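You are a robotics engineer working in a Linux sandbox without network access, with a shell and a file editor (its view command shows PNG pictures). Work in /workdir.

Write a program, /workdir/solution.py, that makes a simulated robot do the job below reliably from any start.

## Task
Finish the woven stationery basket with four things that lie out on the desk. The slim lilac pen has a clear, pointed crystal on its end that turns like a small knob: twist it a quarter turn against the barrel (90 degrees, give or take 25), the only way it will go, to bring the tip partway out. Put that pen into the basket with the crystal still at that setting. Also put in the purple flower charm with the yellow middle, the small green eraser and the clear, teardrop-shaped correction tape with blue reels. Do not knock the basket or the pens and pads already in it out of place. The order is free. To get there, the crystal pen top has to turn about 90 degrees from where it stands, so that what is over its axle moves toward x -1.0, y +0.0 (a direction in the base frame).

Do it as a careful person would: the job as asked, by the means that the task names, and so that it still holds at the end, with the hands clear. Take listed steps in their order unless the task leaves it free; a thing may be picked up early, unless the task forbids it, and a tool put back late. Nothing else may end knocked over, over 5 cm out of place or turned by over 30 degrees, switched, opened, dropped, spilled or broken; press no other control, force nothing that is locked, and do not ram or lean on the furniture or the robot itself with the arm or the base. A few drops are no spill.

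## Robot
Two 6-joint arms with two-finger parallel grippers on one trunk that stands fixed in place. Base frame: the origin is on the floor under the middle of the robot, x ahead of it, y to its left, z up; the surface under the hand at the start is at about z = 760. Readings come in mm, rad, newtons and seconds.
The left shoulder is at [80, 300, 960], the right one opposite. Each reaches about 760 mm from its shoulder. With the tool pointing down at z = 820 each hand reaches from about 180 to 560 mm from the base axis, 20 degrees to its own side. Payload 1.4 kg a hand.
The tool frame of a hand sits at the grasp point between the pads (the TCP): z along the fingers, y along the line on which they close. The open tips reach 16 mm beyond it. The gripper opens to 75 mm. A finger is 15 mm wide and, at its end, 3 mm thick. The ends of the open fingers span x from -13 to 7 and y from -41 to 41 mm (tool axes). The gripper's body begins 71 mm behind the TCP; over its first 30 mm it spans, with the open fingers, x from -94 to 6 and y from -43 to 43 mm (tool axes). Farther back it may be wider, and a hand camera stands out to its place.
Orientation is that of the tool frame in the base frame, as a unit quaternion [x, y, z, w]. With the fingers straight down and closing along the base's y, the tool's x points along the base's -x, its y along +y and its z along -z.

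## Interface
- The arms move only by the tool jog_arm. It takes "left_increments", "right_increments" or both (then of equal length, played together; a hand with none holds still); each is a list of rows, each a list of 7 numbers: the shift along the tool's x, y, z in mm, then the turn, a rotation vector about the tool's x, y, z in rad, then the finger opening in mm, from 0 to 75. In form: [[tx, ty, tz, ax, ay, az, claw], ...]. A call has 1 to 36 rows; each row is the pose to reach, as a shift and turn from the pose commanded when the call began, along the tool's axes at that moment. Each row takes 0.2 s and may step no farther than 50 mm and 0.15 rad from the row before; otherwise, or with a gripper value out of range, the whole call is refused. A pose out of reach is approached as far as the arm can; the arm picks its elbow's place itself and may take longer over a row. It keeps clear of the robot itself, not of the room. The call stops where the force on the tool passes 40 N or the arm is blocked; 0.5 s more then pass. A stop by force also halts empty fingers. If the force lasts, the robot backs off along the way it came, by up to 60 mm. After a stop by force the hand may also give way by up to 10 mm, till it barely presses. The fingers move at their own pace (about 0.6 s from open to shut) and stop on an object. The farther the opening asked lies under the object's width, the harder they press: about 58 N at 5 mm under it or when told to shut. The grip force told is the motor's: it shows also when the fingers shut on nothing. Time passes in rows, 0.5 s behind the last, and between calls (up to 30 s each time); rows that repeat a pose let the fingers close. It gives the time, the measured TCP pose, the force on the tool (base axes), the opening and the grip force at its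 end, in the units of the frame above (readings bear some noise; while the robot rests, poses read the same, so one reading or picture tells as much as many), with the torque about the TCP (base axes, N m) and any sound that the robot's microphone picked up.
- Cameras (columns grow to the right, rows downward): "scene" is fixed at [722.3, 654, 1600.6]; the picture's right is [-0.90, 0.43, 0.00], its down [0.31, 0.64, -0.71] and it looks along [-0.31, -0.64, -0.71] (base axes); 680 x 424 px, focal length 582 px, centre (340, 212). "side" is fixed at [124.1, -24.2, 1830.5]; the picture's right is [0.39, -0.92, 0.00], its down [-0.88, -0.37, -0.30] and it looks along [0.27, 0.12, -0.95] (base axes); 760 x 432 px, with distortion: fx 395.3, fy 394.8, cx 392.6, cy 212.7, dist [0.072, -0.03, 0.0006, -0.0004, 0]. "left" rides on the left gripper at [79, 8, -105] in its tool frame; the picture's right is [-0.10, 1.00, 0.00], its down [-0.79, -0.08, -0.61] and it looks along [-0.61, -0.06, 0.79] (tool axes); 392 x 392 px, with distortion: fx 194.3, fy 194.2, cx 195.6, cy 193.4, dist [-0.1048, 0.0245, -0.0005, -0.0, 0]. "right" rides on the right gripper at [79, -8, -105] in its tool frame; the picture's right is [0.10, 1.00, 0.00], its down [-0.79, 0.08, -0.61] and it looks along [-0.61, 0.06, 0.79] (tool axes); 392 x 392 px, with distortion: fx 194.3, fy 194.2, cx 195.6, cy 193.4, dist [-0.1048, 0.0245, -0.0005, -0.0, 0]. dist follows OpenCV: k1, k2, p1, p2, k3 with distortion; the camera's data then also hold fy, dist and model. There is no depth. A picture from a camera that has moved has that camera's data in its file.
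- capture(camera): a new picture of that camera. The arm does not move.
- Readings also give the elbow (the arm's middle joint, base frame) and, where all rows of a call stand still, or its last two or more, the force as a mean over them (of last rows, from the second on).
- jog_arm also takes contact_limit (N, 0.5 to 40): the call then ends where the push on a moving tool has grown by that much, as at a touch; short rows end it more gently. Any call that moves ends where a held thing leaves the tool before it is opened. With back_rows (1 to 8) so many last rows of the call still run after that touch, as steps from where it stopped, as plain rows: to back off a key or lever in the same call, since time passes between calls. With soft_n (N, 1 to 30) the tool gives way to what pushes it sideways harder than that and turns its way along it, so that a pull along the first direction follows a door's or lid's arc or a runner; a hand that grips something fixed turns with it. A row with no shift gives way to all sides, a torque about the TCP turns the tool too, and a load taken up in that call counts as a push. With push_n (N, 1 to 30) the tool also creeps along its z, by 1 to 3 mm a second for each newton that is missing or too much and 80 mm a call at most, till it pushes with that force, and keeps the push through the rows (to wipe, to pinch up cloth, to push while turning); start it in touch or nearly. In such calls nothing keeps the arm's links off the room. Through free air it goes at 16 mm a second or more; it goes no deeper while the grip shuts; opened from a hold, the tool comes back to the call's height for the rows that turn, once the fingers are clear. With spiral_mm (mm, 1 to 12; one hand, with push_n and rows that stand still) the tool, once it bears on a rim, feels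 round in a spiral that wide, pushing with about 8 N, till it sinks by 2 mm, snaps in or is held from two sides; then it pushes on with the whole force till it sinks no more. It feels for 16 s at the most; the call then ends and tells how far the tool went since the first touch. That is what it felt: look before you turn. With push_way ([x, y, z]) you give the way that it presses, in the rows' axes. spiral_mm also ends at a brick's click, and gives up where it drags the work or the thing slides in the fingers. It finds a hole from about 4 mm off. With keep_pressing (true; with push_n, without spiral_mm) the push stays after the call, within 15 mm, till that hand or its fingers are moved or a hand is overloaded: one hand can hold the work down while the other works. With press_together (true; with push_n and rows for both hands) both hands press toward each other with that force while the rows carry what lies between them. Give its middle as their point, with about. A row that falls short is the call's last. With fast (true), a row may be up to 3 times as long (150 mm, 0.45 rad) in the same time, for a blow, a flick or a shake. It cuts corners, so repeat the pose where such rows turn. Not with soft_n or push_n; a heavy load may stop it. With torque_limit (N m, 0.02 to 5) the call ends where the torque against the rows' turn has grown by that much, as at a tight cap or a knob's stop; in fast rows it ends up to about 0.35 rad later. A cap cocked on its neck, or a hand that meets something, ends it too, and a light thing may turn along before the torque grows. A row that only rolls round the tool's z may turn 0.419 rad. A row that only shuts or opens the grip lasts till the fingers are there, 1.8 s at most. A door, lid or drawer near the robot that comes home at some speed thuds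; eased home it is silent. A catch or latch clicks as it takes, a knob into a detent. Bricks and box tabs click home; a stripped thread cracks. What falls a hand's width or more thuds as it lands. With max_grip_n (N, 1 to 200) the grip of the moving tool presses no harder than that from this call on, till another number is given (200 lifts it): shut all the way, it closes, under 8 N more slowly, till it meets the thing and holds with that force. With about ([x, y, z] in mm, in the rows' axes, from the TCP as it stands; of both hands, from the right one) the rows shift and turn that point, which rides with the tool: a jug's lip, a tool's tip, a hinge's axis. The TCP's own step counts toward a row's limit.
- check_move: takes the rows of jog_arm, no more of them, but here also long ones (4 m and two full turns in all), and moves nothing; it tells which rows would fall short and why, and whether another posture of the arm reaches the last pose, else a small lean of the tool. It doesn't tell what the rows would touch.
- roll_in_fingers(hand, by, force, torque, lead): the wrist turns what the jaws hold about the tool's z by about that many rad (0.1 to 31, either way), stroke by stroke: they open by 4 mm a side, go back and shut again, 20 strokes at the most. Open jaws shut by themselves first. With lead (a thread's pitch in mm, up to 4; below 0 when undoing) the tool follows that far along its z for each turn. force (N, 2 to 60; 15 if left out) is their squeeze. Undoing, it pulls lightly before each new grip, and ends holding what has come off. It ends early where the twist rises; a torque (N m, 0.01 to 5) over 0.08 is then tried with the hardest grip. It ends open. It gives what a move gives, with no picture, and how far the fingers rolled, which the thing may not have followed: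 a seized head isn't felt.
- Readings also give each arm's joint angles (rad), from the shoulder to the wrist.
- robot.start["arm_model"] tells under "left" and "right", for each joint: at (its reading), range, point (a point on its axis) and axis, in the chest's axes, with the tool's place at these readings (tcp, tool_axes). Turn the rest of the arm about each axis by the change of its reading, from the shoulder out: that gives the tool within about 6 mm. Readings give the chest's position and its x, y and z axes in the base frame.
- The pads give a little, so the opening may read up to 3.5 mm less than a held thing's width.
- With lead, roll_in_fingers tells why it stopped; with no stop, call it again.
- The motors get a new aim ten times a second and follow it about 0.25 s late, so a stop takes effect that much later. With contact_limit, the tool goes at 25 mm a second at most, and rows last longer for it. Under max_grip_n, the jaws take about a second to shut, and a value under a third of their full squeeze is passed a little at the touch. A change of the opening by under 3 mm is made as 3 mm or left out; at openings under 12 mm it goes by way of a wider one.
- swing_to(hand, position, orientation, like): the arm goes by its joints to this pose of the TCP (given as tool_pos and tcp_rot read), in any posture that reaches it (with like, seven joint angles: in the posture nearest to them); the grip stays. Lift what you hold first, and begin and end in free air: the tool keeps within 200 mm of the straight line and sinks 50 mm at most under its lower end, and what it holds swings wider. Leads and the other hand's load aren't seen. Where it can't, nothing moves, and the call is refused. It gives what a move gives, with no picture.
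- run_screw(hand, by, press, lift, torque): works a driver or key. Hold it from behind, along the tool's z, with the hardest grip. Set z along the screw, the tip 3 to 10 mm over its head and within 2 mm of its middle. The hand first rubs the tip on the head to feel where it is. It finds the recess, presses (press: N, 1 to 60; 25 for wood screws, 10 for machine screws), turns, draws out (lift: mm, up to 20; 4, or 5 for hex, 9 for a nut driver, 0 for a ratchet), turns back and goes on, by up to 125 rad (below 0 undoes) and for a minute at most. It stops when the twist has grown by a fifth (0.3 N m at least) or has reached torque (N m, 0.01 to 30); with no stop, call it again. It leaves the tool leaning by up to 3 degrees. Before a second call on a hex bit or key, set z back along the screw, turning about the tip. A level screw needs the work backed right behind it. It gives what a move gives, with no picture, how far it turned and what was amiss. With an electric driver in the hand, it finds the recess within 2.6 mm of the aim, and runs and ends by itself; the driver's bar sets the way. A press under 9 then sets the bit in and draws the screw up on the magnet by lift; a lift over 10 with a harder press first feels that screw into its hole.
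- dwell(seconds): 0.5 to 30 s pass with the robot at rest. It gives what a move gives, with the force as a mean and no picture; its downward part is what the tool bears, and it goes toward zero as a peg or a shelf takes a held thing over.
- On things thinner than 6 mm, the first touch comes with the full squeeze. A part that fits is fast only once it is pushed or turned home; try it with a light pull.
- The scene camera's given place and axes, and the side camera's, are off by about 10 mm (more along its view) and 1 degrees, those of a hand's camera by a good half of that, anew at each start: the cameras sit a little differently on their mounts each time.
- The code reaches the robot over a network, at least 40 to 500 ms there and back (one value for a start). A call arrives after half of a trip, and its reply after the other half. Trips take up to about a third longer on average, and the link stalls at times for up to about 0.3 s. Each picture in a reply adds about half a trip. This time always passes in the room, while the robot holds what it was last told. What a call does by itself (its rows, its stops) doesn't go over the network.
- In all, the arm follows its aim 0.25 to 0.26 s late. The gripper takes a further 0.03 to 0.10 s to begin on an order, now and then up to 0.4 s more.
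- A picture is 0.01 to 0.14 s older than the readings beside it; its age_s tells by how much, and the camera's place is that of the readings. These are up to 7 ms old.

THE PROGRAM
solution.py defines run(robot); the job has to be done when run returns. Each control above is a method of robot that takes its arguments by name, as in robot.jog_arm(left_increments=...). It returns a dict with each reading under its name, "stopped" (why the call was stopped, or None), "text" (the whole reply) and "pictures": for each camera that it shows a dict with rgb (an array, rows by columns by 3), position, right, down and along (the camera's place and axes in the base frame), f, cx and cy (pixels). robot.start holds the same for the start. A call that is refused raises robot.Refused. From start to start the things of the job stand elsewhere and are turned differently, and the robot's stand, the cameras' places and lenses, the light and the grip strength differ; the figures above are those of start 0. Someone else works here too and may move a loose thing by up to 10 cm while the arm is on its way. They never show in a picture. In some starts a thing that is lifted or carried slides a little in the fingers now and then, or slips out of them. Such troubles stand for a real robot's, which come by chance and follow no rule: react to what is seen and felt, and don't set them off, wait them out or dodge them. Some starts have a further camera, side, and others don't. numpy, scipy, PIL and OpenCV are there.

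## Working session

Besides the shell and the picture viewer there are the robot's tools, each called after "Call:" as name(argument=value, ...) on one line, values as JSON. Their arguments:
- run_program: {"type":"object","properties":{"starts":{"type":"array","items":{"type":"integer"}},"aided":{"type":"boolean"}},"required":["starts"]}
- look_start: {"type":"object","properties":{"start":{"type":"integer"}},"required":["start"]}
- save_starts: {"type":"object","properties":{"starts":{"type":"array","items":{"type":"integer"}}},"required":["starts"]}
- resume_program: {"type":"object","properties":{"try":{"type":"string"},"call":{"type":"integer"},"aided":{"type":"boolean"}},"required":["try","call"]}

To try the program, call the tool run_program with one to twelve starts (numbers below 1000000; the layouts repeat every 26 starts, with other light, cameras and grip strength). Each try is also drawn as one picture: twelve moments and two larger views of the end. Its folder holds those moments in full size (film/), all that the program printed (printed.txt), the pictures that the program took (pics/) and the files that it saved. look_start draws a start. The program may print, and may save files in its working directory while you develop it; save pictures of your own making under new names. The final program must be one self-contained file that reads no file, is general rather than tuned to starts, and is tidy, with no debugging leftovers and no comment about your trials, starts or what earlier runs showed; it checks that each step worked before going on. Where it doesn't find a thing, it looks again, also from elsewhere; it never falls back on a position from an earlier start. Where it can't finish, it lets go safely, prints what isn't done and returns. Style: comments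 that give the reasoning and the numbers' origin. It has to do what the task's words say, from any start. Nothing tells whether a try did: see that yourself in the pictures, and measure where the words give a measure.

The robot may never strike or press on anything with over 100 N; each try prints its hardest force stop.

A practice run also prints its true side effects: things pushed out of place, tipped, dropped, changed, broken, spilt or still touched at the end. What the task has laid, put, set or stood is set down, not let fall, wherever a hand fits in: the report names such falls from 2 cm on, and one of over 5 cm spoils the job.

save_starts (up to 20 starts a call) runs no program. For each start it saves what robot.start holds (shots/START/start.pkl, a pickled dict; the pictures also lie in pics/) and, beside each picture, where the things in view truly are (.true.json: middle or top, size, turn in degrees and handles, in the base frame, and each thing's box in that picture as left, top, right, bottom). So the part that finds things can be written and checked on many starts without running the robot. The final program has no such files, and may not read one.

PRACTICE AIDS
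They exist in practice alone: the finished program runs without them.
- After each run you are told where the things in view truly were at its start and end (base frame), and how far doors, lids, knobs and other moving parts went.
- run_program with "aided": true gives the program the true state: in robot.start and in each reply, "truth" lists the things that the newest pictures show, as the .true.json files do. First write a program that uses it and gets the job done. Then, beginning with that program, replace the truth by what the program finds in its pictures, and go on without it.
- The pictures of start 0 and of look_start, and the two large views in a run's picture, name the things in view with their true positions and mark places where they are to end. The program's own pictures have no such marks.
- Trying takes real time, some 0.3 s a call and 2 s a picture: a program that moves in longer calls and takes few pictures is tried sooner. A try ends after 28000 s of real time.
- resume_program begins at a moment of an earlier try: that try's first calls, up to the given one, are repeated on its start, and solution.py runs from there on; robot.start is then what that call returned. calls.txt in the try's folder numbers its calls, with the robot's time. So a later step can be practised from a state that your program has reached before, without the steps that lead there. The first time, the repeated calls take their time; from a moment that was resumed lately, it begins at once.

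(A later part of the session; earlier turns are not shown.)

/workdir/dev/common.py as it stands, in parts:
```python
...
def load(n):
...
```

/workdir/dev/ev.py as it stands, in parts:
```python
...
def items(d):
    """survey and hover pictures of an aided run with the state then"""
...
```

```bash
cd /workdir && sed -n 1,420p dev/p4_job.py
```

```text
# ----------------------------------------------------------------- the job

class Job:
    def __init__(self, robot):
        self.robot = robot
        self.arms = [Arm(robot, "left"), Arm(robot, "right")]
        self.basket = None
        self.misses = []  # where a thing seemed to be, but could not be taken
        self.stowed = set()  # what has last left a hand over the basket
        self.turned = 0.0  # how far the crystal has been turned
        self.troubled = False  # whether the hands have to be freed before the next step

    # -- getting about

    def travel(self, arm, goal):
        """Go to these joint angles, arching so as to pass 30 mm over the basket."""
        arm.sync()
        share = np.linspace(0, 1, 41)[1:, None]
        for arch in np.arange(0, 0.8, 0.05):
            path = arm.aim + share * (goal - arm.aim)
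            path[:-1, 1] -= arch * np.sin(np.pi * share[:-1, 0]) ** 0.7
            if self.basket is None:
                break
            room = self.basket.clearance(*arm.pose(path), arm.hull())
            if room.min() >= min(30, room[0], room[-1]) - 2:
                break
        else:
            raise Trouble("there is no clear way past the basket")
        arm.follow(path)

    def park(self, arm):
        self.travel(arm, arm.home)

    def above(self, arm, p, R, height):
        """Joints for hovering over a grasp, leaning outward where reach demands it."""
        across = turn(UP, arm.bearing(p)) @ (0, -1, 0)
        q = arm.joints(p + height * UP, turn(across, np.radians(range(0, 50, 3))) @ R)
        fits = np.flatnonzero(arm.slack(q) > 0.03)
        if not len(fits):
            raise Trouble("there is no room above the grasp")
        return q[fits[0]]

    def rise(self, arm):
        arm.follow(np.linspace(arm.aim, self.above(arm, arm.p, arm.R, 70), 10), step=15)

    # -- looking

    def prepare(self):
        """Find the basket, and each hand camera's true place on its gripper."""
        for arm in self.arms:
            self.park(arm)
        places = [fit_basket(View(self.robot.capture(camera="scene")["pictures"]["scene"]))]
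        for arm in self.arms:
            pictures = [self.robot.start["pictures"][arm.side]]
            for azimuth in (-0.1, -0.45, -0.7):
                self.travel(arm, arm.stance(azimuth * arm.sign, 430, 1000, 0.45))
                pictures.append(arm.picture())
            # In the mean of several pictures the background blurs and the fingers stay sharp.
            mean = View(pictures[-1])
            mean.tints = np.mean([View(picture).tints for picture in pictures], 0)
            arm.camera_shift = fit_fingers(mean, arm.p, arm.R)
            fits = [fit_basket(View(picture, arm.camera_shift)) for picture in pictures[1:]]
            print(arm.side, 'shift', arm.camera_shift, fits)  #DEV
            fits = [fit for fit in fits if fit is not None]
            places.append(np.median(fits, 0) if fits else None)
            self.park(arm)
        places = [place for place in places if place is not None]
        if not places:
            raise Trouble("the basket is not to be seen")
        self.basket = Basket(np.mean(places, 0))
        print('basket', self.basket.middle, places, 'true', DEV.true('woven basket'))  #DEV

    def sweep(self, arms, rings):
        """Views of the desk from rings of (radius, tilt, first azimuth) about each shoulder."""
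        for (radius, tilt, first), arm in product(rings, arms):
            for azimuth in first - 0.43 * np.arange(4):
                self.travel(arm, arm.stance(azimuth * arm.sign, radius, 940, tilt))
                yield arm, arm.look()
            self.park(arm)

    def search(self, name):
        """Sweep the desk until the thing is seen clearly. Returns the best sighting, or None."""
        arms = self.arms if name in ("charm", "eraser") else self.arms[::-1]  # likelier side first
        # A place where the thing could not be taken is in doubt, and for a thing
        # that was let go over the basket a doubtful sighting is not enough.
        best, least = None, 2 * CLEAR if name in self.stowed else np.inf
        for arm, view in self.sweep(arms, ((330, 0.1, 0.45), (220, 0.0, 0.65), (430, 0.3, 0.55))):
            seen = find(view, name, self.basket.middle, arm.p, 330)
            if seen: print('search', name, arm.side, round(seen.misfit, 2), seen.point)  #DEV
            if seen and seen.misfit < LIKELY:
                misses = sum(np.linalg.norm(seen.point - miss) < 40 for miss in self.misses)
                doubt = seen.misfit + CLEAR * misses
                if doubt < least:
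                    best, least = seen, doubt
            if least < CLEAR:
                self.park(arm)
                break
        return best

    def left_out(self):
        """The things that are still to be seen on the desk."""
        names = set()
        for arm, view in self.sweep(self.arms, ((350, 0.15, 0.45),)):
            for name in THINGS:
                seen = find(view, name, self.basket.middle, arm.p, 330)
                if seen and seen.misfit < 0.45: print('left out', name, arm.side, round(seen.misfit, 2), seen.point)  #DEV
                if seen and seen.misfit < CLEAR:
                    names.add(name)
        return names

    # -- taking from the desk

    def plan_grasp(self, arm, name, seen):
        """The cost and the tool pose of the best grasp with this arm, or None."""
        thing, best = THINGS[name], None
        hull = hand_points(thing.opening)
        for way, lean in product(range(thing.ways), np.radians(steps(thing.lean, 10))):
            x = turn(UP, 2 * np.pi * way / thing.ways) @ seen.axis
            # Leaning about the closing line keeps both tips on the desk.
            R = frame(-UP, x) @ turn(np.array([0.0, 1.0, 0.0]), lean)
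            p = seen.point + 2 * UP - R @ (0, 0, TIPS - 2)
            around = np.array([-10 * UP, 25 * UP, 25 * UP + thing.offset * seen.axis])
            slack = arm.slack(arm.joints(p + around, R)).min()
            if slack < 0.04 or self.basket.clearance(p, R, hull) < -3:
                continue
            # Best is upright, far from the joints' limits and like the hand's present
            # pose, so that it does not swap between two grasps from look to look. A
            # grasp that has failed here before counts as leaning by 12 degrees.
            repeats = sum(np.linalg.norm(p - p0) < 40 and np.abs(R - R0).max() < 0.12
                          for p0, R0 in arm.tried)
            change = np.linalg.norm(R - arm.R)
            cost = 3 * abs(lean) + max(0.5 - slack, 0) + 0.15 * change + 0.6 * repeats
            if best is None or cost < best[0]:
                best = cost, p, R
        return best

    def choose_arm(self, name, seen):
        """The arm with the easiest grasp and the shortest reach to the basket."""
        costs = {arm: plan[0] + np.linalg.norm(arm.shoulder - self.basket.middle) / 100
                 for arm in self.arms if (plan := self.plan_grasp(arm, name, seen))}
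        if not costs:
            self.misses.append(seen.point)
            raise Trouble(f"the {name} lies where neither hand can take it")
        return min(costs, key=costs.get)

    def look_near(self, arm, name, expected):
        """A closer sighting, within twice the 10 cm that someone may have moved the thing.

        A glint can hide a thing, so the camera is rolled about if need be.
        """
        for roll in (0.0, 0.5, -1.0):
            if roll:
                arm.follow(np.clip(arm.aim + (0, 0, 0, 0, 0, roll), arm.LOW, arm.HIGH)[None])
            seen = find(arm.look(), name, self.basket.middle, expected, 200)
            print('look', name, roll, seen and round(seen.misfit, 2), 'off', None if seen is None else (seen.point - arm.p) @ arm.R)  #DEV
            if seen and seen.misfit < LIKELY:
                return seen
        self.misses.append(expected)
        raise Trouble(f"the {name} is not where it was seen")

    def aim_at(self, arm, name, seen):
        """Bring the open fingers just over the thing, looking after every move.

        The arm's readings are off by a centimetre, but camera and fingers are
        off together, so the error shrinks as the fingers close in.
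        """
        height = HIGH_HOVER
        for _ in range(8):
            plan = self.plan_grasp(arm, name, seen)
            if plan is None:
                raise Trouble(f"the {name} is out of the {arm.side} arm's reach")
            p, R = arm.grasp = plan[1:]
            off = np.linalg.norm((arm.p - p)[:2])
            if height == LOW_HOVER and off < 3:
                return seen, p, R
            height = LOW_HOVER if off < 30 else HIGH_HOVER
            if height == LOW_HOVER:
                arm.slide(p + height * UP, R)
                arm.settle()
            else:
                self.travel(arm, self.above(arm, p, R, height))
            seen = self.look_near(arm, name, seen.point)
        raise Trouble(f"the hand does not come to rest over the {name}")

    def pick(self, arm, name, seen):
        thing = THINGS[name]
        arm.grip(75)
        seen, p, R = self.aim_at(arm, name, seen)
        p = p + thing.offset * seen.axis
        arm.slide(p + LOW_HOVER * UP, R)
        arm.settle()
        arm.grip(thing.opening)
        arm.touch_down()
        print('touched', arm.p, (seen.point - arm.p) @ arm.R)  #DEV
        arm.grip(0, thing.squeeze)
        print('gripped', arm.width, arm.p)  #DEV
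        if abs(arm.width - thing.width) > 0.2 * thing.width + 1:
            raise Trouble(f"the fingers did not close properly on the {name}")
        self.stowed.discard(name)
        arm.grasp = p, R
        arm.held = name
        arm.load = np.outer(np.linspace(*thing.ends, 9), seen.axis @ R) + (0, 0, TIPS - 6)
        self.rise(arm)
        arm.look()  #DEV
        print('lifted', arm.width, arm.p, DEV.held(arm))  #DEV

    def lay(self, arm, p, R):
        """Set the held thing down on the desk."""
        self.travel(arm, self.above(arm, p, R, HIGH_HOVER))
        arm.slide(p + 15 * UP, R)
        arm.touch_down()
        arm.release(THINGS[arm.held].opening)
        self.rise(arm)

    # -- turning the crystal

    def present(self, holder):
        """Hold the pen up, crystal toward the other hand. Returns crystal, axis, holder's z."""
        # Steep and leaning to the other side, it leaves both wrists far from
        # their limits, and the open desk lies under it and behind it in the views.
        axis = Rotation.from_euler("ZY", [-105 * holder.sign, 27], degrees=True).apply(UP)
        crystal = np.array([self.basket.middle[0] - 360, 30.0 * holder.sign, 940.0])
        fingers = unit(axis * axis[2] - UP)
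        facing = np.sign(holder.load[-1, 0])  # +1 with the crystal on the camera's side
        depth = TIPS - 4  # the pen's axis was 4 mm over the desk when the tips touched it
        tcp = crystal - (CRYSTAL_AT - PEN_GRIP) * axis - depth * fingers
        self.travel(holder, holder.joints(tcp, frame(fingers, facing * axis)))
        holder.settle()
        # The pen may have slid. The end on the camera's side tells where it is held.
        strips = find_shafts(holder.look(), holder.p + holder.R @ (65, 0, depth), holder.R[:, 0])
        ends = [(end - holder.p) @ holder.R for end, _ in strips]
        print('   ends', ends)  #DEV
        reach = max((x for x, y, _ in ends if abs(y) < 20), default=None)
        if reach is None:
            raise Trouble("the pen does not show in the hand")
        grip = LILAC_END - reach if facing > 0 else reach
        print('presented', holder.side, facing, 'grip', grip, DEV.held(holder))  #DEV
        if not 20 < grip < BARREL_END - 15:  # a pad is 15 mm wide
            raise Trouble("the pen is not held by its barrel")
        return crystal + (PEN_GRIP - grip) * axis, axis, fingers

    def twist(self, holder):
        """Turn the crystal with the other hand by what is missing of the quarter turn."""
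        twister = self.arms[holder is self.arms[0]]
        crystal, axis, fingers = self.present(holder)

        def rolled(roll):
            return frame(-axis, turn(-axis, roll) @ fingers)

        # The pen is located by the twisting hand's own camera, rolled round it. The
        # two arms' errors can add up to 40 mm, so the first round keeps well aside:
        # seen end-on, the shaft would hide behind the crystal.
        twister.grip(75)
        self.travel(twister, twister.joints(crystal + 90 * axis, rolled(0)))
        for aside, standoff, rolls in ((50, 55, (-66, -22, 22, 66)), (0, 12, (70, 0, -70))):
            views = []
            for roll in np.radians(rolls):
                twister.slide(crystal + rolled(roll) @ (aside, 0, -standoff), rolled(roll))
                twister.settle()
                views.append(twister.look())
            found = locate_crystal(views, crystal, axis)
            if found is None:
                raise Trouble("the crystal cannot be made out")
            print('pen at', found[0] - crystal, np.degrees(found[1] - axis), 'vs true', (found[0] - DEV.crystal()[0]) @ rolled(0))  #DEV
            crystal, axis = found

        def clasp(roll):
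            """The tool pose with the middle of the pads on the crystal."""
            return crystal + rolled(roll) @ (3, 0, 0), rolled(roll)

        # The six-sided crystal lay on a flat, so there are flats 30 degrees round.
        first = np.radians(30)
        twister.slide(*clasp(first))
        twister.settle()
        print('before', DEV.crystal())  #DEV
        twister.grip(25)
        twister.grip(0, 20)
        print('closed', twister.width, DEV.crystal())  #DEV
        # The crystal turns anticlockwise seen from its point; 4 degrees go into play.
        angle = QUARTER_TURN - self.turned + np.radians(4)
        for roll in np.linspace(first, first - angle, 5)[1:]:
            if not 8.5 < twister.width < 17:  # the crystal is 13 to 16 across, the shaft 8
                raise Trouble("the fingers do not have the crystal")
            before = twister.R
            try:
                twister.slide(*clasp(roll), step=10)
            finally:
                self.turned += Rotation.from_matrix(twister.R @ before.T).as_rotvec() @ axis
            print('twisted', round(np.degrees(self.turned)), twister.width, DEV.crystal())  #DEV
        twister.grip(50)
        twister.shift(70 * axis)
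        self.park(twister)

    # -- setting down in the basket

    def plan_drop(self, arm):
        """The joints for the lowest release over the contents, and its spot in the basket."""
        name, load = arm.held, arm.load
        hull = np.vstack([hand_points(THINGS[name].width + 12), load])
        # The basket is near the end of the reach, so the fingers lean outward. Rolled
        # by about a quarter turn, the hand has its narrow side toward the rim.
        rolls = [side * roll for side in (1, -1) for roll in range(62, 111, 4)]
        angles = np.radians(list(product((-25, -12, 0, 12, 25), range(115, 161, 4), rolls)))
        angles[:, 0] += arm.bearing(self.basket.middle)
        R = Rotation.from_euler("ZYZ", angles).as_matrix()
        if name == "pen":
            # A rub on the crystal's half would turn it, so the tip is to touch first.
            R = R[(R @ unit(load[-1] - load[0]))[:, 2] > np.sin(np.radians(5))]
        swept = np.vstack([load, load + (0, 0, SLIDE)])
        best = None
        for dx, dy in product(range(-70, 11, 10), range(-60, 61, 15)):
            p = self.basket.middle + (dx, dy, 0) - R @ load.mean(0)
            p[:, 2] -= self.basket.clearance(p, R, hull)
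            q = arm.joints(p, R)
            height = (p + R @ load.mean(0))[:, 2] - CONTENTS_Z
            cost = height + 0.04 * np.hypot(dx + 25, dy - 20)  # the middle of the free space
            cost[arm.slack(q) < 0.08] = np.inf
            if name == "pen":  # that half is also to stay 20 mm over all that lies there
                cost += np.maximum(20 - self.basket.clearance(p, R, load[len(load) // 2:]), 0)
            # Neither as it is held nor when it has slid off is it to reach the trinkets.
            lands = (p - self.basket.middle)[:, None] + swept @ R.transpose(0, 2, 1)
            for place, reach in TRINKETS:
                distance = np.linalg.norm(lands[..., :2] - place, axis=-1).min(1)
                cost += np.maximum(reach - distance, 0)
            i = cost.argmin()
            if best is None or cost[i] < best[0]:
                best = cost[i], q[i], (dx, dy)
                DEV.height = round(height[i])  #DEV
        return best[1:]

    def place(self, arm):
        """Lower the held thing until it or the hand touches, and let go."""
        name = arm.held
        lift = np.array([0.0, -1.0, 0.0, 0.0, 0.0, 0.0])  # raises the hand 700 mm to the rad
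        # A hand that stops high has met something, and tries another spot. If that
        # happens again, it is more likely the stretched arm that reads too high.
        for leeway in (18, 28, 38):
            q, spot = self.plan_drop(arm)
            print('drop', name, arm.side, spot, DEV.height, np.degrees(q))  #DEV
            self.travel(arm, q + 0.15 * lift)
            arm.settle()
            arm.look()  #DEV
            if name == "pen":
                # Should its upper half meet something all the same, the pen pivots in
                # the slackest grip before the crystal can be turned.
                arm.follow(np.linspace(arm.aim, q + 0.06 * lift, 10))
                arm.grip(0, 1)
            arm.follow(np.linspace(arm.aim, q + 0.02 * lift, 10), step=12)
            print('low', arm.p, arm.p - arm.pose(arm.aim)[0], DEV.held(arm))  #DEV
            arm.touch_down()
            print('touched', arm.p, arm.p - arm.pose(q)[0], DEV.held(arm))  #DEV
            if arm.p[2] < max(arm.pose(q)[0][2], CONTENTS_Z + 27) + leeway:
                break
            arm.grip(0, THINGS[name].squeeze)
            arm.follow(np.linspace(arm.aim, q + 0.15 * lift, 10))
            self.basket.heaps.append((spot, 25, 12))
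        else:
            raise Trouble(f"the {name} does not get down into the basket")
        arm.sync()
        DEV.z0 = DEV.thing(name)  #DEV
        arm.release(arm.width + 12)
        self.stowed.add(name)
        self.basket.heaps.append(((arm.p + SLIDE * arm.R[:, 2] - self.basket.middle)[:2], 40, 12))
        arm.shift(-35 * arm.R[:, 2] + 25 * UP, step=8)
        print('PLACED', name, arm.side, 'planned', DEV.height, 'moved', DEV.thing(name) - DEV.z0, 'rel', DEV.thing(name) - DEV.true('woven basket'))  #DEV
        arm.follow(np.linspace(arm.aim, arm.aim + 0.13 * lift, 10))
        self.park(arm)

    # -- the whole

    def recover(self):
        """Free both hands and park them; the empty one first, as it may be at the crystal."""
        for arm in sorted(self.arms, key=lambda arm: arm.held is not None):
            arm.sync()
            if arm.held and arm.width > SHUT:
                self.lay(arm, *arm.grasp)
            elif np.abs(arm.q - arm.home).max() > 0.1:
                if arm.held and np.linalg.norm((arm.p - self.basket.middle)[:2]) < FOOT_RADIUS:
                    self.stowed.add(arm.held)
                arm.release(arm.width + 20)
                arm.back_off()
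            self.park(arm)
        self.troubled = False

    def attempt(self, step, *arguments):
        """Do a step, and again after each trouble. Returns its result, or None."""
        for _ in range(ATTEMPTS):
            try:
                if self.troubled:
                    self.recover()
                return step(*arguments)
            except (Trouble, self.robot.Refused) as trouble:
                print(f"Trouble: {trouble}.")
                self.troubled = True

    def stow(self, name):
        """Bring one thing from the desk into the basket."""
        seen = self.search(name)
        if seen is None:
            if name in self.stowed:
                return
            raise Trouble(f"the {name} is not to be seen on the desk")
        arm = self.choose_arm(name, seen)
        try:
            self.pick(arm, name, seen)
            if name == "pen" and self.turned < QUARTER_TURN - TURN_SLACK:
                self.twist(arm)
            self.place(arm)
        finally:
            if arm.grasp:
                arm.tried.append(arm.grasp)


def run(robot):
    job = Job(robot)
    job.attempt(job.prepare)
    if job.basket is None:
        print("Nothing is done: the basket was not found.")
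        return
    # A last sweep of the desk checks the whole; what still lies there gets a second round.
```

```bash
cd /workdir && sed -n 420,440p dev/p4_job.py; cat dev/p2_see.py
```

```text
    # A last sweep of the desk checks the whole; what still lies there gets a second round.
    to_do = set(THINGS)
    for _ in range(2):
        for name in THINGS:
            if name in to_do:
                job.attempt(job.stow, name)
        to_do = job.attempt(job.left_out) or set()
        if not to_do:
            break
    job.attempt(job.recover)
    for name in sorted(to_do | (set(THINGS) - job.stowed)):
        print(f"Not done: the {name} is not in the basket.")
    if abs(job.turned - QUARTER_TURN) > TURN_SLACK:
        print("Not done: the crystal is not at a quarter turn.")
# ------------------------------------------------------------------ seeing

class View:
    """A picture with its camera's place, as three tints per pixel.

    The tints are logarithms: purple against green, blue against amber, and
    brightness. Exposure and colour cast then only add constants, which drop
    out when the desk's own tints are taken away.
    """

    def __init__(self, picture, shift=np.zeros(3)):
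        self.axes = np.array([picture["right"], picture["down"], picture["along"]])
        self.position = np.array(picture["position"]) + shift @ self.axes
        self.focal = np.array([picture["f"], picture.get("fy", picture["f"])])
        self.centre = np.array([picture["cx"], picture["cy"]]) - 0.5
        self.k1, self.k2 = picture.get("dist", (0.0, 0.0))[:2]
        smooth = cv2.GaussianBlur(picture["rgb"].astype(np.float32), (0, 0), 0.9)
        r, g, b = cv2.split(np.log(smooth + 6))  # the 6 tames the grain in shadows
        self.tints = np.dstack([(r + b) / 2 - g, b - r, g])

    def sample(self, points):
        """The tints at a 2-D array of points in the room; NaN outside the picture."""
        c = (points - self.position) @ self.axes.T
        n = c[..., :2] / np.maximum(c[..., 2:], 1e-3)
        r2 = np.minimum((n * n).sum(-1, keepdims=True), 4)
        pixels = self.centre + self.focal * n * (1 + self.k1 * r2 + self.k2 * r2 * r2)
        return cv2.remap(self.tints, np.clip(pixels, -9, 9999).astype(np.float32), None,
                         cv2.INTER_LINEAR, borderValue=(np.nan,) * 3)


def best_offset(score, rounds, dimensions):
    """Maximise score(offsets) over ever finer grids, given as (half width, step)."""
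    best = np.zeros(3)
    for half, step in rounds:
        axes = [steps(half, step)] * dimensions + [[0.0]] * (3 - dimensions)
        offsets = best + np.array(list(product(*axes)))
        scores = score(offsets[:, None], step)
        best = offsets[scores.argmax()]
    return best, scores.max()


def fit_fingers(view, p, R):
    """How far the camera sits from its stated place, judged by the open fingers.

    The dark fingers' edges, traced from pictures, are moved until the picture
    is brighter just outside them than just inside. The shift is in the
    camera's own axes.
    """
    z, knots = np.linspace(-36, 12, 25), (-36, -20, 0, 12)
    inner = np.column_stack([np.interp(z, knots, (-37, -29, -16, -3.5)), np.full(25, 37.5), z])
    outer = np.column_stack([np.full(25, 5.5), np.interp(z, knots, (57, 49.7, 43.6, 42)), z])
    edges = p + np.vstack([inner, outer, inner * (1, -1, 1), outer * (1, -1, 1)]) @ R.T
    outward = np.repeat((-1, 1, 1, -1), 25)[:, None] * R[:, 1]

    def contrast(shifts, step):
        gap = (0.7 + 0.7 * step) * outward
        rise = view.sample(edges - shifts + gap) - view.sample(edges - shifts - gap)
        return np.nan_to_num(rise[..., 2]).mean(1)

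    shift, _ = best_offset(contrast, ((21, 3), (4, 1), (1, 0.25)), 3)
    return view.axes @ shift


def fit_basket(view):
    """The basket's middle, from the front half of its outline, or None.

    The weave is more amber and brighter than the desk. Seen at a slant, the
    foot of the wall stands out beyond the rim on the near side.
    """
    ahead = np.array([680.0, 0.0, RIM_Z])  # the search covers 270 mm to all sides of this
    angles = np.radians(np.arange(80, 281, 2))
    outward = np.column_stack([np.cos(angles), np.sin(angles), 0 * angles])
    scale = (view.position[2] - RIM_Z) / (view.position[2] - DESK - 5)

    def outline(offsets, step):
        middles = ahead + offsets
        foot = scale * FOOT_RADIUS + (1 - scale) * ((view.position - middles) * outward).sum(-1)
        radius = np.maximum(RIM_RADIUS, foot)[..., None]
        inside, outside = (view.sample(middles + (radius + gap) * outward)
                           for gap in (-3 - step, 3 + step))
        return np.clip(np.nan_to_num((inside - outside) @ (0, -2.5, 1)), -1, 1).mean(1)

    offset, score = best_offset(outline, ((270, 6), (9, 1.5)), 2)
    return ahead + offset if score > 0.35 else None


def disc(radius):
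    return cv2.getStructuringElement(cv2.MORPH_ELLIPSE, (2 * radius + 1,) * 2)


def blobs(mask):
    """Each patch of a 1 mm grid: cells about its middle, middle, axis, length, width."""
    closed = cv2.morphologyEx(mask.astype(np.uint8), cv2.MORPH_CLOSE, disc(3))
    labels, _ = ndimage.label(ndimage.binary_fill_holes(closed))
    for label, box in enumerate(ndimage.find_objects(labels), 1):
        cells = np.argwhere(labels[box] == label) + (box[0].start, box[1].start)
        if len(cells) > 120:
            middle = cells.mean(0)
            spread, axes = np.linalg.eigh(np.cov(cells.T))
            width, length = np.sqrt(12 * spread + 1)  # of a rectangle with this spread
            yield cells - middle, middle, axes[:, 1], length, width


def misfit(*ratios):
    return np.abs(np.log(ratios)).max()


# The finders take the desk's tints on a 1 mm grid. Their thresholds are half
# of each thing's tint; their sizes are those of its patch in a clear view.

def find_eraser(purple, blue, bright):
    for _, middle, axis, length, width in blobs((purple < -0.3) & (blue > 0.1)):
        yield Sighting(misfit(length / 36, width / 27), middle, axis)


def find_charm(purple, blue, bright):
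    for cells, middle, _, length, width in blobs(purple > 0.06):
        # With five petals the fifth moment points along one. A grip across
        # that line has a petal's side under each pad.
        petal = np.angle(((cells @ (1, 1j)) ** 5).sum()) / 5
        axis = np.array([np.cos(petal), np.sin(petal)])
        yield Sighting(misfit(length / 44, width / 42), middle, axis)


def find_pen(purple, blue, bright):
    spots = cv2.blur(bright, (7, 7)) - cv2.blur(bright, (29, 29))
    for _, middle, axis, length, width in blobs(purple > 0.11):
        # The axis is to point at the crystal, a bright spot 17 mm beyond one end.
        ends = middle + np.outer((1, -1), (length / 2 + 17) * axis)
        ahead, behind = ndimage.map_coordinates(spots, ends.T, order=1)
        axis = axis * np.sign(ahead - behind)
        if abs(ahead - behind) > 0.15:
            # Blur widens so thin a patch, so its width counts for less.
            point = middle + (PEN_VIEW - LILAC_END / 2) * axis
            yield Sighting(misfit(length / 133, (width / 11) ** 0.4), point, axis)


def find_tape(purple, blue, bright):
    # Only narrow patches of blue count; a wide one is a sheen on the desk.
    blue = np.minimum(blue, cv2.morphologyEx(blue, cv2.MORPH_TOPHAT, disc(16)) + 0.05)
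    hub, ring = np.pad(disc(4), 6), disc(10) - np.pad(disc(6), 4)
    reels = cv2.filter2D(0.6 * blue - bright, -1, hub / hub.sum() - ring / ring.sum())
    for _, middle, axis, length, width in blobs((blue > 0.3) & (np.abs(purple) < 0.1)):
        # The case is widest, and is gripped, at the cream reel with the blue hub.
        near = np.linalg.norm(np.indices(reels.shape).T - middle, axis=-1).T < 33
        reel = np.unravel_index((reels * near).argmax(), reels.shape)
        if reels[reel] > 0.22 and blue[near].max() > 0.5:  # white paper reaches 0.4
            # Through the clear case the patch's size varies more than the others'.
            axis = axis * np.sign(axis @ (middle - reel))
            yield Sighting(misfit(length / 48, width / 15) / 2.5, reel, axis)


FINDERS = {"pen": find_pen, "tape": find_tape, "eraser": find_eraser, "charm": find_charm}


def find(view, name, basket, around, half):
    """The best sighting of a thing on the desk within `half` of a place, or None."""
    x, y = np.meshgrid(around[0] + steps(half, 1), around[1] + steps(half, 1), indexing="ij")
    points = np.dstack([x, y, np.full_like(x, DESK + (4 if name == "pen" else 8))])
    tints = view.sample(points)
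    # Leave out what lies beyond the desk's edge (480 mm before the basket's
    # middle), what is too far off to make out, and all that is seen through
    # the basket, whose contents come in the same colours.
    desk = np.isfinite(tints[..., 0])
    desk &= np.hypot(x - view.position[0], y - view.position[1]) < 330
    desk &= (basket[0] - 500 < x) & (x < basket[0] - 30) & (np.abs(y - basket[1]) < 600)
    for z in (770, 840, 920):
        share = min((z - DESK) / (view.position[2] - DESK), 1)
        crossing = points + share * (view.position - points)
        desk &= np.linalg.norm((crossing - basket)[..., :2], axis=-1) > 170
    if not desk.any():
        return None
    dark = desk & (tints[..., 2] <= np.median(tints[desk, 2]))  # the bare wood
    tints = np.where(desk[..., None], tints - np.median(tints[dark], 0), 0)
    sightings = FINDERS[name](*cv2.split(tints.astype(np.float32)))
    best = min(sightings, key=lambda sighting: sighting.misfit, default=None)
    if best is None:
        return None
    return Sighting(best.misfit, np.r_[points[0, 0, :2] + best.point, DESK], np.r_[best.axis, 0])


def find_shafts(view, near, axis):
    """The end and the direction of each strip that may be a held pen's lilac shaft.

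    The end is expected at `near`, the shaft running up to it along `axis`.
    Both are found on the sheet through that line that faces the camera.
    """
    sheet = np.array([axis, unit(np.cross(axis, near - view.position))])
    corner = near + (-120, -70) @ sheet
    purple = view.sample(corner + np.indices((200, 141)).transpose(1, 2, 0) @ sheet)[..., 0]
    for cells, middle, along, length, width in blobs(purple - np.nanmedian(purple) > 0.13):
        if length > 25 and width < 18 and abs(along[0]) > 0.8:
            along = along * np.sign(along[0])
            end = middle + along * np.percentile(cells @ along, 99)
            yield corner + end @ sheet, along @ sheet


def locate_crystal(views, crystal, axis):
    """A held pen's crystal and axis, from views round that axis, or None.

    `crystal` and `axis` are where they are expected. The clear crystal hardly
    shows, so this goes by the lilac shaft: each view gives a ray to the
    shaft's end and a plane through its length. Other purple things show in
    the background, so the strips that agree in the most views decide.
    """
    near = crystal - (CRYSTAL_AT - LILAC_END) * axis
    strips = [[None] + [(view.position, *strip) for strip in find_shafts(view, near, axis)]
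              for view in views]
    best, found = (0, 0.0), None
    for choice in product(*strips):
        choice = list(filter(None, choice))
        if len(choice) < 2:
            continue
        cameras, ends, directions = np.array(choice).transpose(1, 0, 2)
        rays = unit(ends - cameras)
        across = np.eye(3) - rays[:, :, None] * rays[:, None]
        end = np.linalg.solve(across.sum(0), (across @ cameras[..., None]).sum(0)[:, 0])
        miss = np.linalg.norm(np.cross(rays, end - cameras), axis=1).max()
        along = np.linalg.svd(unit(np.cross(rays, directions)))[2][2]
        along *= np.sign(along @ axis)
        # The limits are what the errors of the readings can account for.
        plausible = miss < 10 and np.linalg.norm(end - near) < 65 and along @ axis > 0.9
        if plausible and (len(choice), -miss) > best:
            best = len(choice), -miss
            found = end + (CRYSTAL_AT - LILAC_END) * along, along
    print('   strips', [len(s) - 1 for s in strips], 'best', best)  #DEV
    return found
```

```bash
cd /workdir && cat dev/t25.py; echo ------; cat dev/t47.py; echo ------; cat dev/common.py; echo -----; cat dev/build.sh; echo ----; cat dev/shim.py; ls runs | tail -30
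```

```text
import sys; sys.path.insert(0,'/workdir'); sys.path.insert(0,'/workdir/dev')
from common import *
import solution as S
class Fake:
    Refused=ValueError
    def __init__(s,st): s.start=st
    def swing_to(s,**k): return s.start
for n in range(26):
    st,T=load(n)
    job=S.Job(Fake(st)); b=np.array(T['woven basket']['centre']);b[2]=828;job.basket=S.Basket(b)
    out=[]
    for name in S.THINGS:
        try:
            if name=='pen':
                c=np.array(T['lilac crystal pen']['centre']);ax=S.unit((np.array(T['crystal pen top']['centre'])-c)*(1,1,0));pt=c+17*ax
            elif name=='tape':
                pt=np.array(T['correction tape supply reel']['centre']);ax=S.unit((np.array(T['correction tape takeup reel']['centre'])-pt)*(1,1,0))
            else:
                t=T['marbled eraser' if name=='eraser' else 'flower charm'];pt=np.array(t['centre']);a=np.radians(t['yaw']+90);ax=np.array([np.cos(a),np.sin(a),0])
        except KeyError: out.append(name+' ?');continue
        pt[2]=760;seen=S.Sighting(0,pt,ax)
        pl={a.side[0]:job.plan_grasp(a,name,seen) for a in job.arms}
        arm=job.choose_arm(name,seen);_,p,R=pl[arm.side[0]];job.above(arm,p,R,85)
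        out.append('%s %s[%s]'%(name,arm.side[0],' '.join('%s%.2f'%(k,v[0]) for k,v in pl.items() if v)))
    print(n,b[:2],*['%-24s'%o for o in out])
------
import sys; sys.path.insert(0,'/workdir'); sys.path.insert(0,'/workdir/dev')
from common import *
import solution as S, types
from solution import *
O=types.ModuleType('O'); exec(open('dev/final_v1.py').read(),O.__dict__)
class Fake:
    Refused=ValueError
    def __init__(s,st): s.start=st
    def swing_to(s,**k): return s.start
st,T=load(0);S.DEV=Fake(st)
for bx,by,side,f in ((733,-5,1,1),(733,-5,0,1),(733,-55,1,1),(683,-5,1,1),(683,-55,1,1),(633,-55,1,1),(733,45,0,-1),(733,45,0,1),(683,45,0,-1),(683,45,0,1)):
  for M in (O,S):
    job=M.Job(Fake(st));B=job.basket=M.Basket(np.array([bx,by,828.]))
    for name,a,ff in (('charm',0,1),('tape',1,1),('eraser',0,1),('pen',side,f)):
        arm=job.arms[a];arm.held=name;arm.load=np.outer(np.linspace(*THINGS[name].ends,9),(ff,0,0))+(0,0,10)
        q,spot=job.plan_drop(arm);p,R=arm.pose(q)
        if name!='pen': B.heaps.append(((p+25*R[:,2]-B.middle)[:2],40,12))
    pts=p+arm.load@R.T
    print(bx,by,side,f,spot,'h',round(pts[:,2].mean()-778),'tip',round(pts[0,2]-778),'elev',round(np.degrees(np.arcsin(f*R[2,0]))),'upper clear',round(B.clearance(p,R,arm.load[4:])),np.degrees(q).round())
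------
import pickle, json, glob, os, numpy as np, cv2
def load(n):
    s=pickle.load(open(f'/workdir/shots/{n}/start.pkl','rb'))
    T={}
    for f in glob.glob(f'/workdir/shots/{n}/pics/*.true.json'):
        cam=os.path.basename(f).split('_')[1].split('.')[0]
        for t in json.load(open(f))['things']:
            d=T.setdefault(t['name'],dict(t,boxes={}))
            if 'box' in t: d['boxes'][cam]=t['box']
    return s,T
def save(name,rgb):
    cv2.imwrite('/workdir/view/'+name,cv2.cvtColor(rgb,cv2.COLOR_RGB2BGR))
def project(p,X):
    X=np.asarray(X,float)-p['position']
    z=X@p['along'];x=X@p['right']/z;y=X@p['down']/z
    if 'dist' in p:
        k1,k2,p1,p2,k3=p['dist'];r2=x*x+y*y;g=1+k1*r2+k2*r2*r2+k3*r2**3
        x,y=x*g+2*p1*x*y+p2*(r2+2*x*x),y*g+p1*(r2+2*y*y)+2*p2*x*y
    return np.stack([p['f']*x+p['cx'],p.get('fy',p['f'])*y+p['cy']],-1)
def topdown(p,x0,x1,y0,y1,z,res=1.0):
    xs=np.arange(x1,x0,-res);ys=np.arange(y1,y0,-res)
    X,Y=np.meshgrid(xs,ys,indexing='ij')
    uv=project(p,np.stack([X,Y,np.full_like(X,z)],-1)).astype(np.float32)
    return cv2.remap(p['rgb'],uv[...,0]-0.5,uv[...,1]-0.5,cv2.INTER_CUBIC)
def sheet(ims,name,cols=4,scale=1.25,labels=None):
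    out=[]
    for i,im in enumerate(ims):
        im=cv2.resize(im,None,fx=scale,fy=scale,interpolation=cv2.INTER_CUBIC) if scale!=1 else im.copy()
        cv2.putText(im,str(labels[i] if labels else i),(4,16),0,0.5,(255,255,0),1); out.append(im)
    H=max(i.shape[0] for i in out);W=max(i.shape[1] for i in out)
    out=[np.pad(i,((0,H-i.shape[0]),(0,W-i.shape[1]),(0,0))) for i in out]
    while len(out)%cols: out.append(out[0]*0)
    save(name,np.vstack([np.hstack(out[i:i+cols]) for i in range(0,len(out),cols)]))
def rays(p,uv):
    K=np.array([[p['f'],0,p['cx']],[0,p.get('fy',p['f']),p['cy']],[0,0,1]])
    n=cv2.undistortPointsIter(np.asarray(uv,float).reshape(-1,1,2),K,np.asarray(p.get('dist',np.zeros(5)),float),None,None,(3,30,1e-9)).reshape(-1,2)
    return n[:,:1]*p['right']+n[:,1:]*p['down']+p['along']
def caps(run):
    """captures of a run: (call index, tag, camera, picture dict, reply)"""
    d=glob.glob(f'/workdir/runs/{run}_start*')[0] if not os.path.isdir(str(run)) else run
    L=pickle.load(open(d+'/log.pkl','rb'));out=[]
    for i,(name,kw,r,tag) in enumerate(L):
        for c,p in r['pictures'].items():
            f=f'{d}/pics/{i:03d}_{c}.png'
            if os.path.exists(f): out.append((i,tag,c,dict(p,rgb=cv2.imread(f)[...,::-1].copy()),r))
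    return out
def caps(run):
    d=glob.glob(f'/workdir/runs/{int(run):03d}_start*')[0]
    L=pickle.load(open(d+'/log.pkl','rb'));out=[]
    files=sorted(glob.glob(d+'/pics/*.png'),key=lambda f:int(os.path.basename(f).split('_')[0]))
    later=[f for f in files if not os.path.basename(f).startswith('000')]
    for i,(name,kw,r,tag) in enumerate(L):
        for c,p in r['pictures'].items():
            f=f'{d}/pics/000_{c}.png' if i==0 else later.pop(0)
            assert f.endswith(c+'.png')
            out.append((i,tag,c,dict(p,rgb=cv2.imread(f)[...,::-1].copy()),r))
    return out
def caps(d):
    """d like '009_start2'"""
    d='/workdir/runs/'+d if '_' in str(d) else glob.glob(f'/workdir/runs/{int(d):03d}_start*')[0]
    L=pickle.load(open(d+'/log.pkl','rb'));out=[]
    files=sorted(glob.glob(d+'/pics/*.png'),key=lambda f:int(os.path.basename(f).split('_')[0]))
    later=[f for f in files if not os.path.basename(f).startswith('000')]
    for i,(name,kw,r,tag) in enumerate(L):
        for c,p in r['pictures'].items():
            f=f'{d}/pics/000_{c}.png' if i==0 else later.pop(0)
            assert f.endswith(c+'.png')
            out.append((i,tag,c,dict(p,rgb=cv2.imread(f)[...,::-1].copy()),r))
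    return out
DATA=['008_start1']+[f'009_start{i}' for i in range(2,10)]
def calview(d,c):
    from see import View
    from scipy.spatial.transform import Rotation
    x=pickle.load(open('/workdir/dev/shift.pkl','rb'))[d,c[2]]
    v=View(c[3]);v.position=v.position+Rotation.from_quat(c[4][c[2]+'_tcp_rot']).as_matrix()@x
    return v
-----
#!/bin/bash
cd /workdir
if [ "$1" = final ]; then cat dev/p[1-4]_*.py | grep -v '#DEV' > solution.py; else cat dev/p[1-4]_*.py dev/shim.py > solution.py; fi
python -m py_compile solution.py
----


# ---- development logging ----
import pickle as _pickle, traceback as _tb
np.set_printoptions(precision=1, suppress=True, linewidth=200, legacy='1.25')
class _Proxy:
    def __init__(s, robot):
        s._r = robot; s.start = robot.start; s.Refused = robot.Refused
        s.log = [('start', {}, robot.start, '')]; s.last = dict(robot.start); s.tag = ''
        s.T = {t['name']: t for t in robot.start.get('truth', [])}
    def __getattr__(s, name):
        f = getattr(s._r, name)
        def call(**kw):
            r = f(**kw)
            s.last.update({k: v for k, v in r.items() if k not in ('pictures',)})
            s.T.update({t['name']: t for t in r.get('truth', [])})
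            stack = [fr.name for fr in _tb.extract_stack()[:-1] if fr.filename.endswith('solution.py')]
            s.log.append((name, kw, dict(s.last, pictures={c: {k: v for k, v in p.items() if k != 'rgb'} for c, p in r.get('pictures', {}).items()}), s.tag + ' ' + '>'.join(stack[2:])))
            if r.get('stopped'): print('   [stopped]', len(s.log) - 1, r['stopped'])
            return r
        return call
    def true(s, name):
        return np.array(s.T[name]['centre']) if name in s.T else np.full(3, np.nan)
    def thing(s, name):
        return s.true({'pen': 'lilac crystal pen', 'tape': 'correction tape supply reel', 'eraser': 'marbled eraser', 'charm': 'flower charm'}[name])
    def crystal(s):
        if 'crystal pen top' not in s.T: return np.zeros(3), np.zeros(3), 0
        t = s.T['crystal pen top']; a = np.array(t['centre']) - s.true('lilac crystal pen'); a = unit(a / 88 + np.array(t['axis']))
        return np.array(t['centre']) + 19 * a, a, t['now']
    def held(s, arm, name=None):
        name = name or arm.held
        if not s.T: return '#%d' % (len(s.log) - 1)
        fresh = [t['name'] for t in s.last.get('truth', [])]
        return '#%d true %s in tool %s %s' % (len(s.log) - 1, s.thing(name), (s.thing(name) - arm.p) @ arm.R, '' if any(name in f for f in fresh) else 'STALE')
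_run = run
def run(robot):
    global DEV
    p = DEV = _Proxy(robot)
    try:
        _run(p)
        if p.T:
            first = {}
            for _, _, r, _ in p.log:
                for t in r.get('truth', []): first.setdefault(t['name'], t)
            p.capture(camera='scene')
            mv = [(n, np.linalg.norm(p.true(n) - t['centre']), (p.T[n].get('yaw', 0) - t.get('yaw', 0) + 180) % 360 - 180) for n, t in first.items()]
            print('MOVED', [(n, round(d), round(a)) for n, d, a in mv if (d > 2 or abs(a) > 3) and not any(k in n for k in ('crystal', 'correction', 'charm', 'marbled'))])
    finally:
        p.log[0] = ('start', {}, dict(robot.start, pictures={c: {k: v for k, v in q.items() if k != 'rgb'} for c, q in robot.start['pictures'].items()}), '')
        _pickle.dump(p.log, open('log.pkl', 'wb'))
024_start107
024_start108
024_start109
024_start110
024_start111
024_start112
024_start113
024_start114
024_start115
025_start104
026_start104
027_start104
028_start104
029_start104
030_start100
030_start104
030_start105
030_start68
031_start116
031_start117
031_start118
031_start119
031_start120
031_start121
031_start122
031_start123
031_start124
031_start125
031_start126
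031_start127
```

```bash
cd /workdir && ls runs/031_start117 runs/031_start117/film; cat runs/031_start117/printed.txt; echo ----; cat runs/031_start121/printed.txt; python - <<'E'
import sys; sys.path.insert(0,'dev')
from common import *
for n in (13,17):
    st,T=load(n)
    for k,t in T.items(): print(n,k,t['centre'],t.get('size'),t.get('yaw'))
E
```

```text
runs/031_start117:
calls.txt
film
film.png
pics
printed.txt
solution.py

runs/031_start117/film:
00_0s.png
01_32s.png
02_68s.png
03_105s.png
04_151s.png
05_212s.png
06_292s.png
07_404s.png
08_558s.png
09_654s.png
10_768s.png
11_878s.png
Trouble: the tape is out of the right arm's reach.
Trouble: the tape lies where neither hand can take it.
Trouble: the tape is out of the right arm's reach.
Trouble: the tape is out of the right arm's reach.
Trouble: the tape is out of the right arm's reach.
Trouble: the tape is out of the right arm's reach.
Not done: the tape is not in the basket.
----
Trouble: the tape is out of the right arm's reach.
Trouble: the tape lies where neither hand can take it.
Trouble: the tape lies where neither hand can take it.
Trouble: the tape lies where neither hand can take it.
Trouble: the tape lies where neither hand can take it.
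Trouble: the tape lies where neither hand can take it.
Trouble: stopped in row 6 (right hand): the held thing left the tool; the commanded pose is now the measured one.
Trouble: the tape lies where neither hand can take it.
Trouble: the tape lies where neither hand can take it.
Trouble: the tape lies where neither hand can take it.
Trouble: the tape lies where neither hand can take it.
Trouble: the tape lies where neither hand can take it.
Trouble: the tape lies where neither hand can take it.
Not done: the tape is not in the basket.
13 lilac crystal pen [280.0, -123.0, 764.0] [7.0, 7.0, 81.0] 0.0
13 crystal pen top [281.0, -211.0, 766.0] None None
13 woven basket [633.0, -55.0, 809.0] [411.0, 393.0, 98.0] -90.0
13 flower charm [395.0, 95.0, 766.0] [48.0, 45.0, 12.0] 104.0
13 marbled eraser [386.0, 221.0, 765.0] [27.0, 39.0, 10.0] 83.0
13 correction tape [247.0, -274.0, 766.0] [31.0, 68.0, 12.0] -96.0
13 order pad [535.0, 290.0, 764.0] [105.0, 148.0, 8.0] -86.0
13 correction tape takeup reel [249.0, -274.0, 765.0] None None
13 correction tape supply reel [230.0, -272.0, 765.0] None None
13 cream note card [490.0, 440.0, 761.0] [100.0, 75.0, 1.0] -90.0
13 floral pocket mirror [491.0, 105.0, 765.0] [85.0, 56.0, 9.0] -130.0
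13 long marker cap [521.0, -118.0, 775.0] [12.0, 12.0, 29.0] 83.0
13 green note card [590.0, 440.0, 761.0] [100.0, 75.0, 1.0] -90.0
13 white pencil [575.0, -113.0, 774.0] [9.0, 9.0, 159.0] 83.0
13 empty tape core [650.0, -350.0, 767.0] [34.0, 34.0, 15.0] -90.0
13 black twin marker [586.0, -126.0, 775.0] [11.0, 11.0, 158.0] 83.0
17 lilac crystal pen [380.0, -123.0, 764.0] [7.0, 7.0, 81.0] 0.0
17 crystal pen top [381.0, -211.0, 766.0] None None
17 woven basket [733.0, -55.0, 809.0] [411.0, 393.0, 98.0] -90.0
17 flower charm [355.0, 181.0, 766.0] [48.0, 45.0, 12.0] -50.0
17 marbled eraser [502.0, 289.0, 765.0] [27.0, 39.0, 10.0] -82.0
17 correction tape [531.0, -329.0, 766.0] [31.0, 68.0, 12.0] 94.0
17 correction tape takeup reel [529.0, -329.0, 765.0] None None
17 correction tape supply reel [548.0, -328.0, 765.0] None None
17 order pad [635.0, 290.0, 764.0] [105.0, 148.0, 8.0] -86.0
17 cream note card [590.0, 440.0, 761.0] [100.0, 75.0, 1.0] -90.0
17 floral pocket mirror [591.0, 105.0, 765.0] [85.0, 56.0, 9.0] -130.0
17 long marker cap [621.0, -118.0, 775.0] [12.0, 12.0, 29.0] 83.0
17 green note card [690.0, 440.0, 761.0] [100.0, 75.0, 1.0] -90.0
17 white pencil [675.0, -113.0, 774.0] [9.0, 9.0, 159.0] 83.0
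17 black twin marker [686.0, -126.0, 775.0] [11.0, 11.0, 158.0] 83.0
17 paper flower [640.0, 535.0, 760.0] [36.0, 31.0, 1.0] -80.0
```

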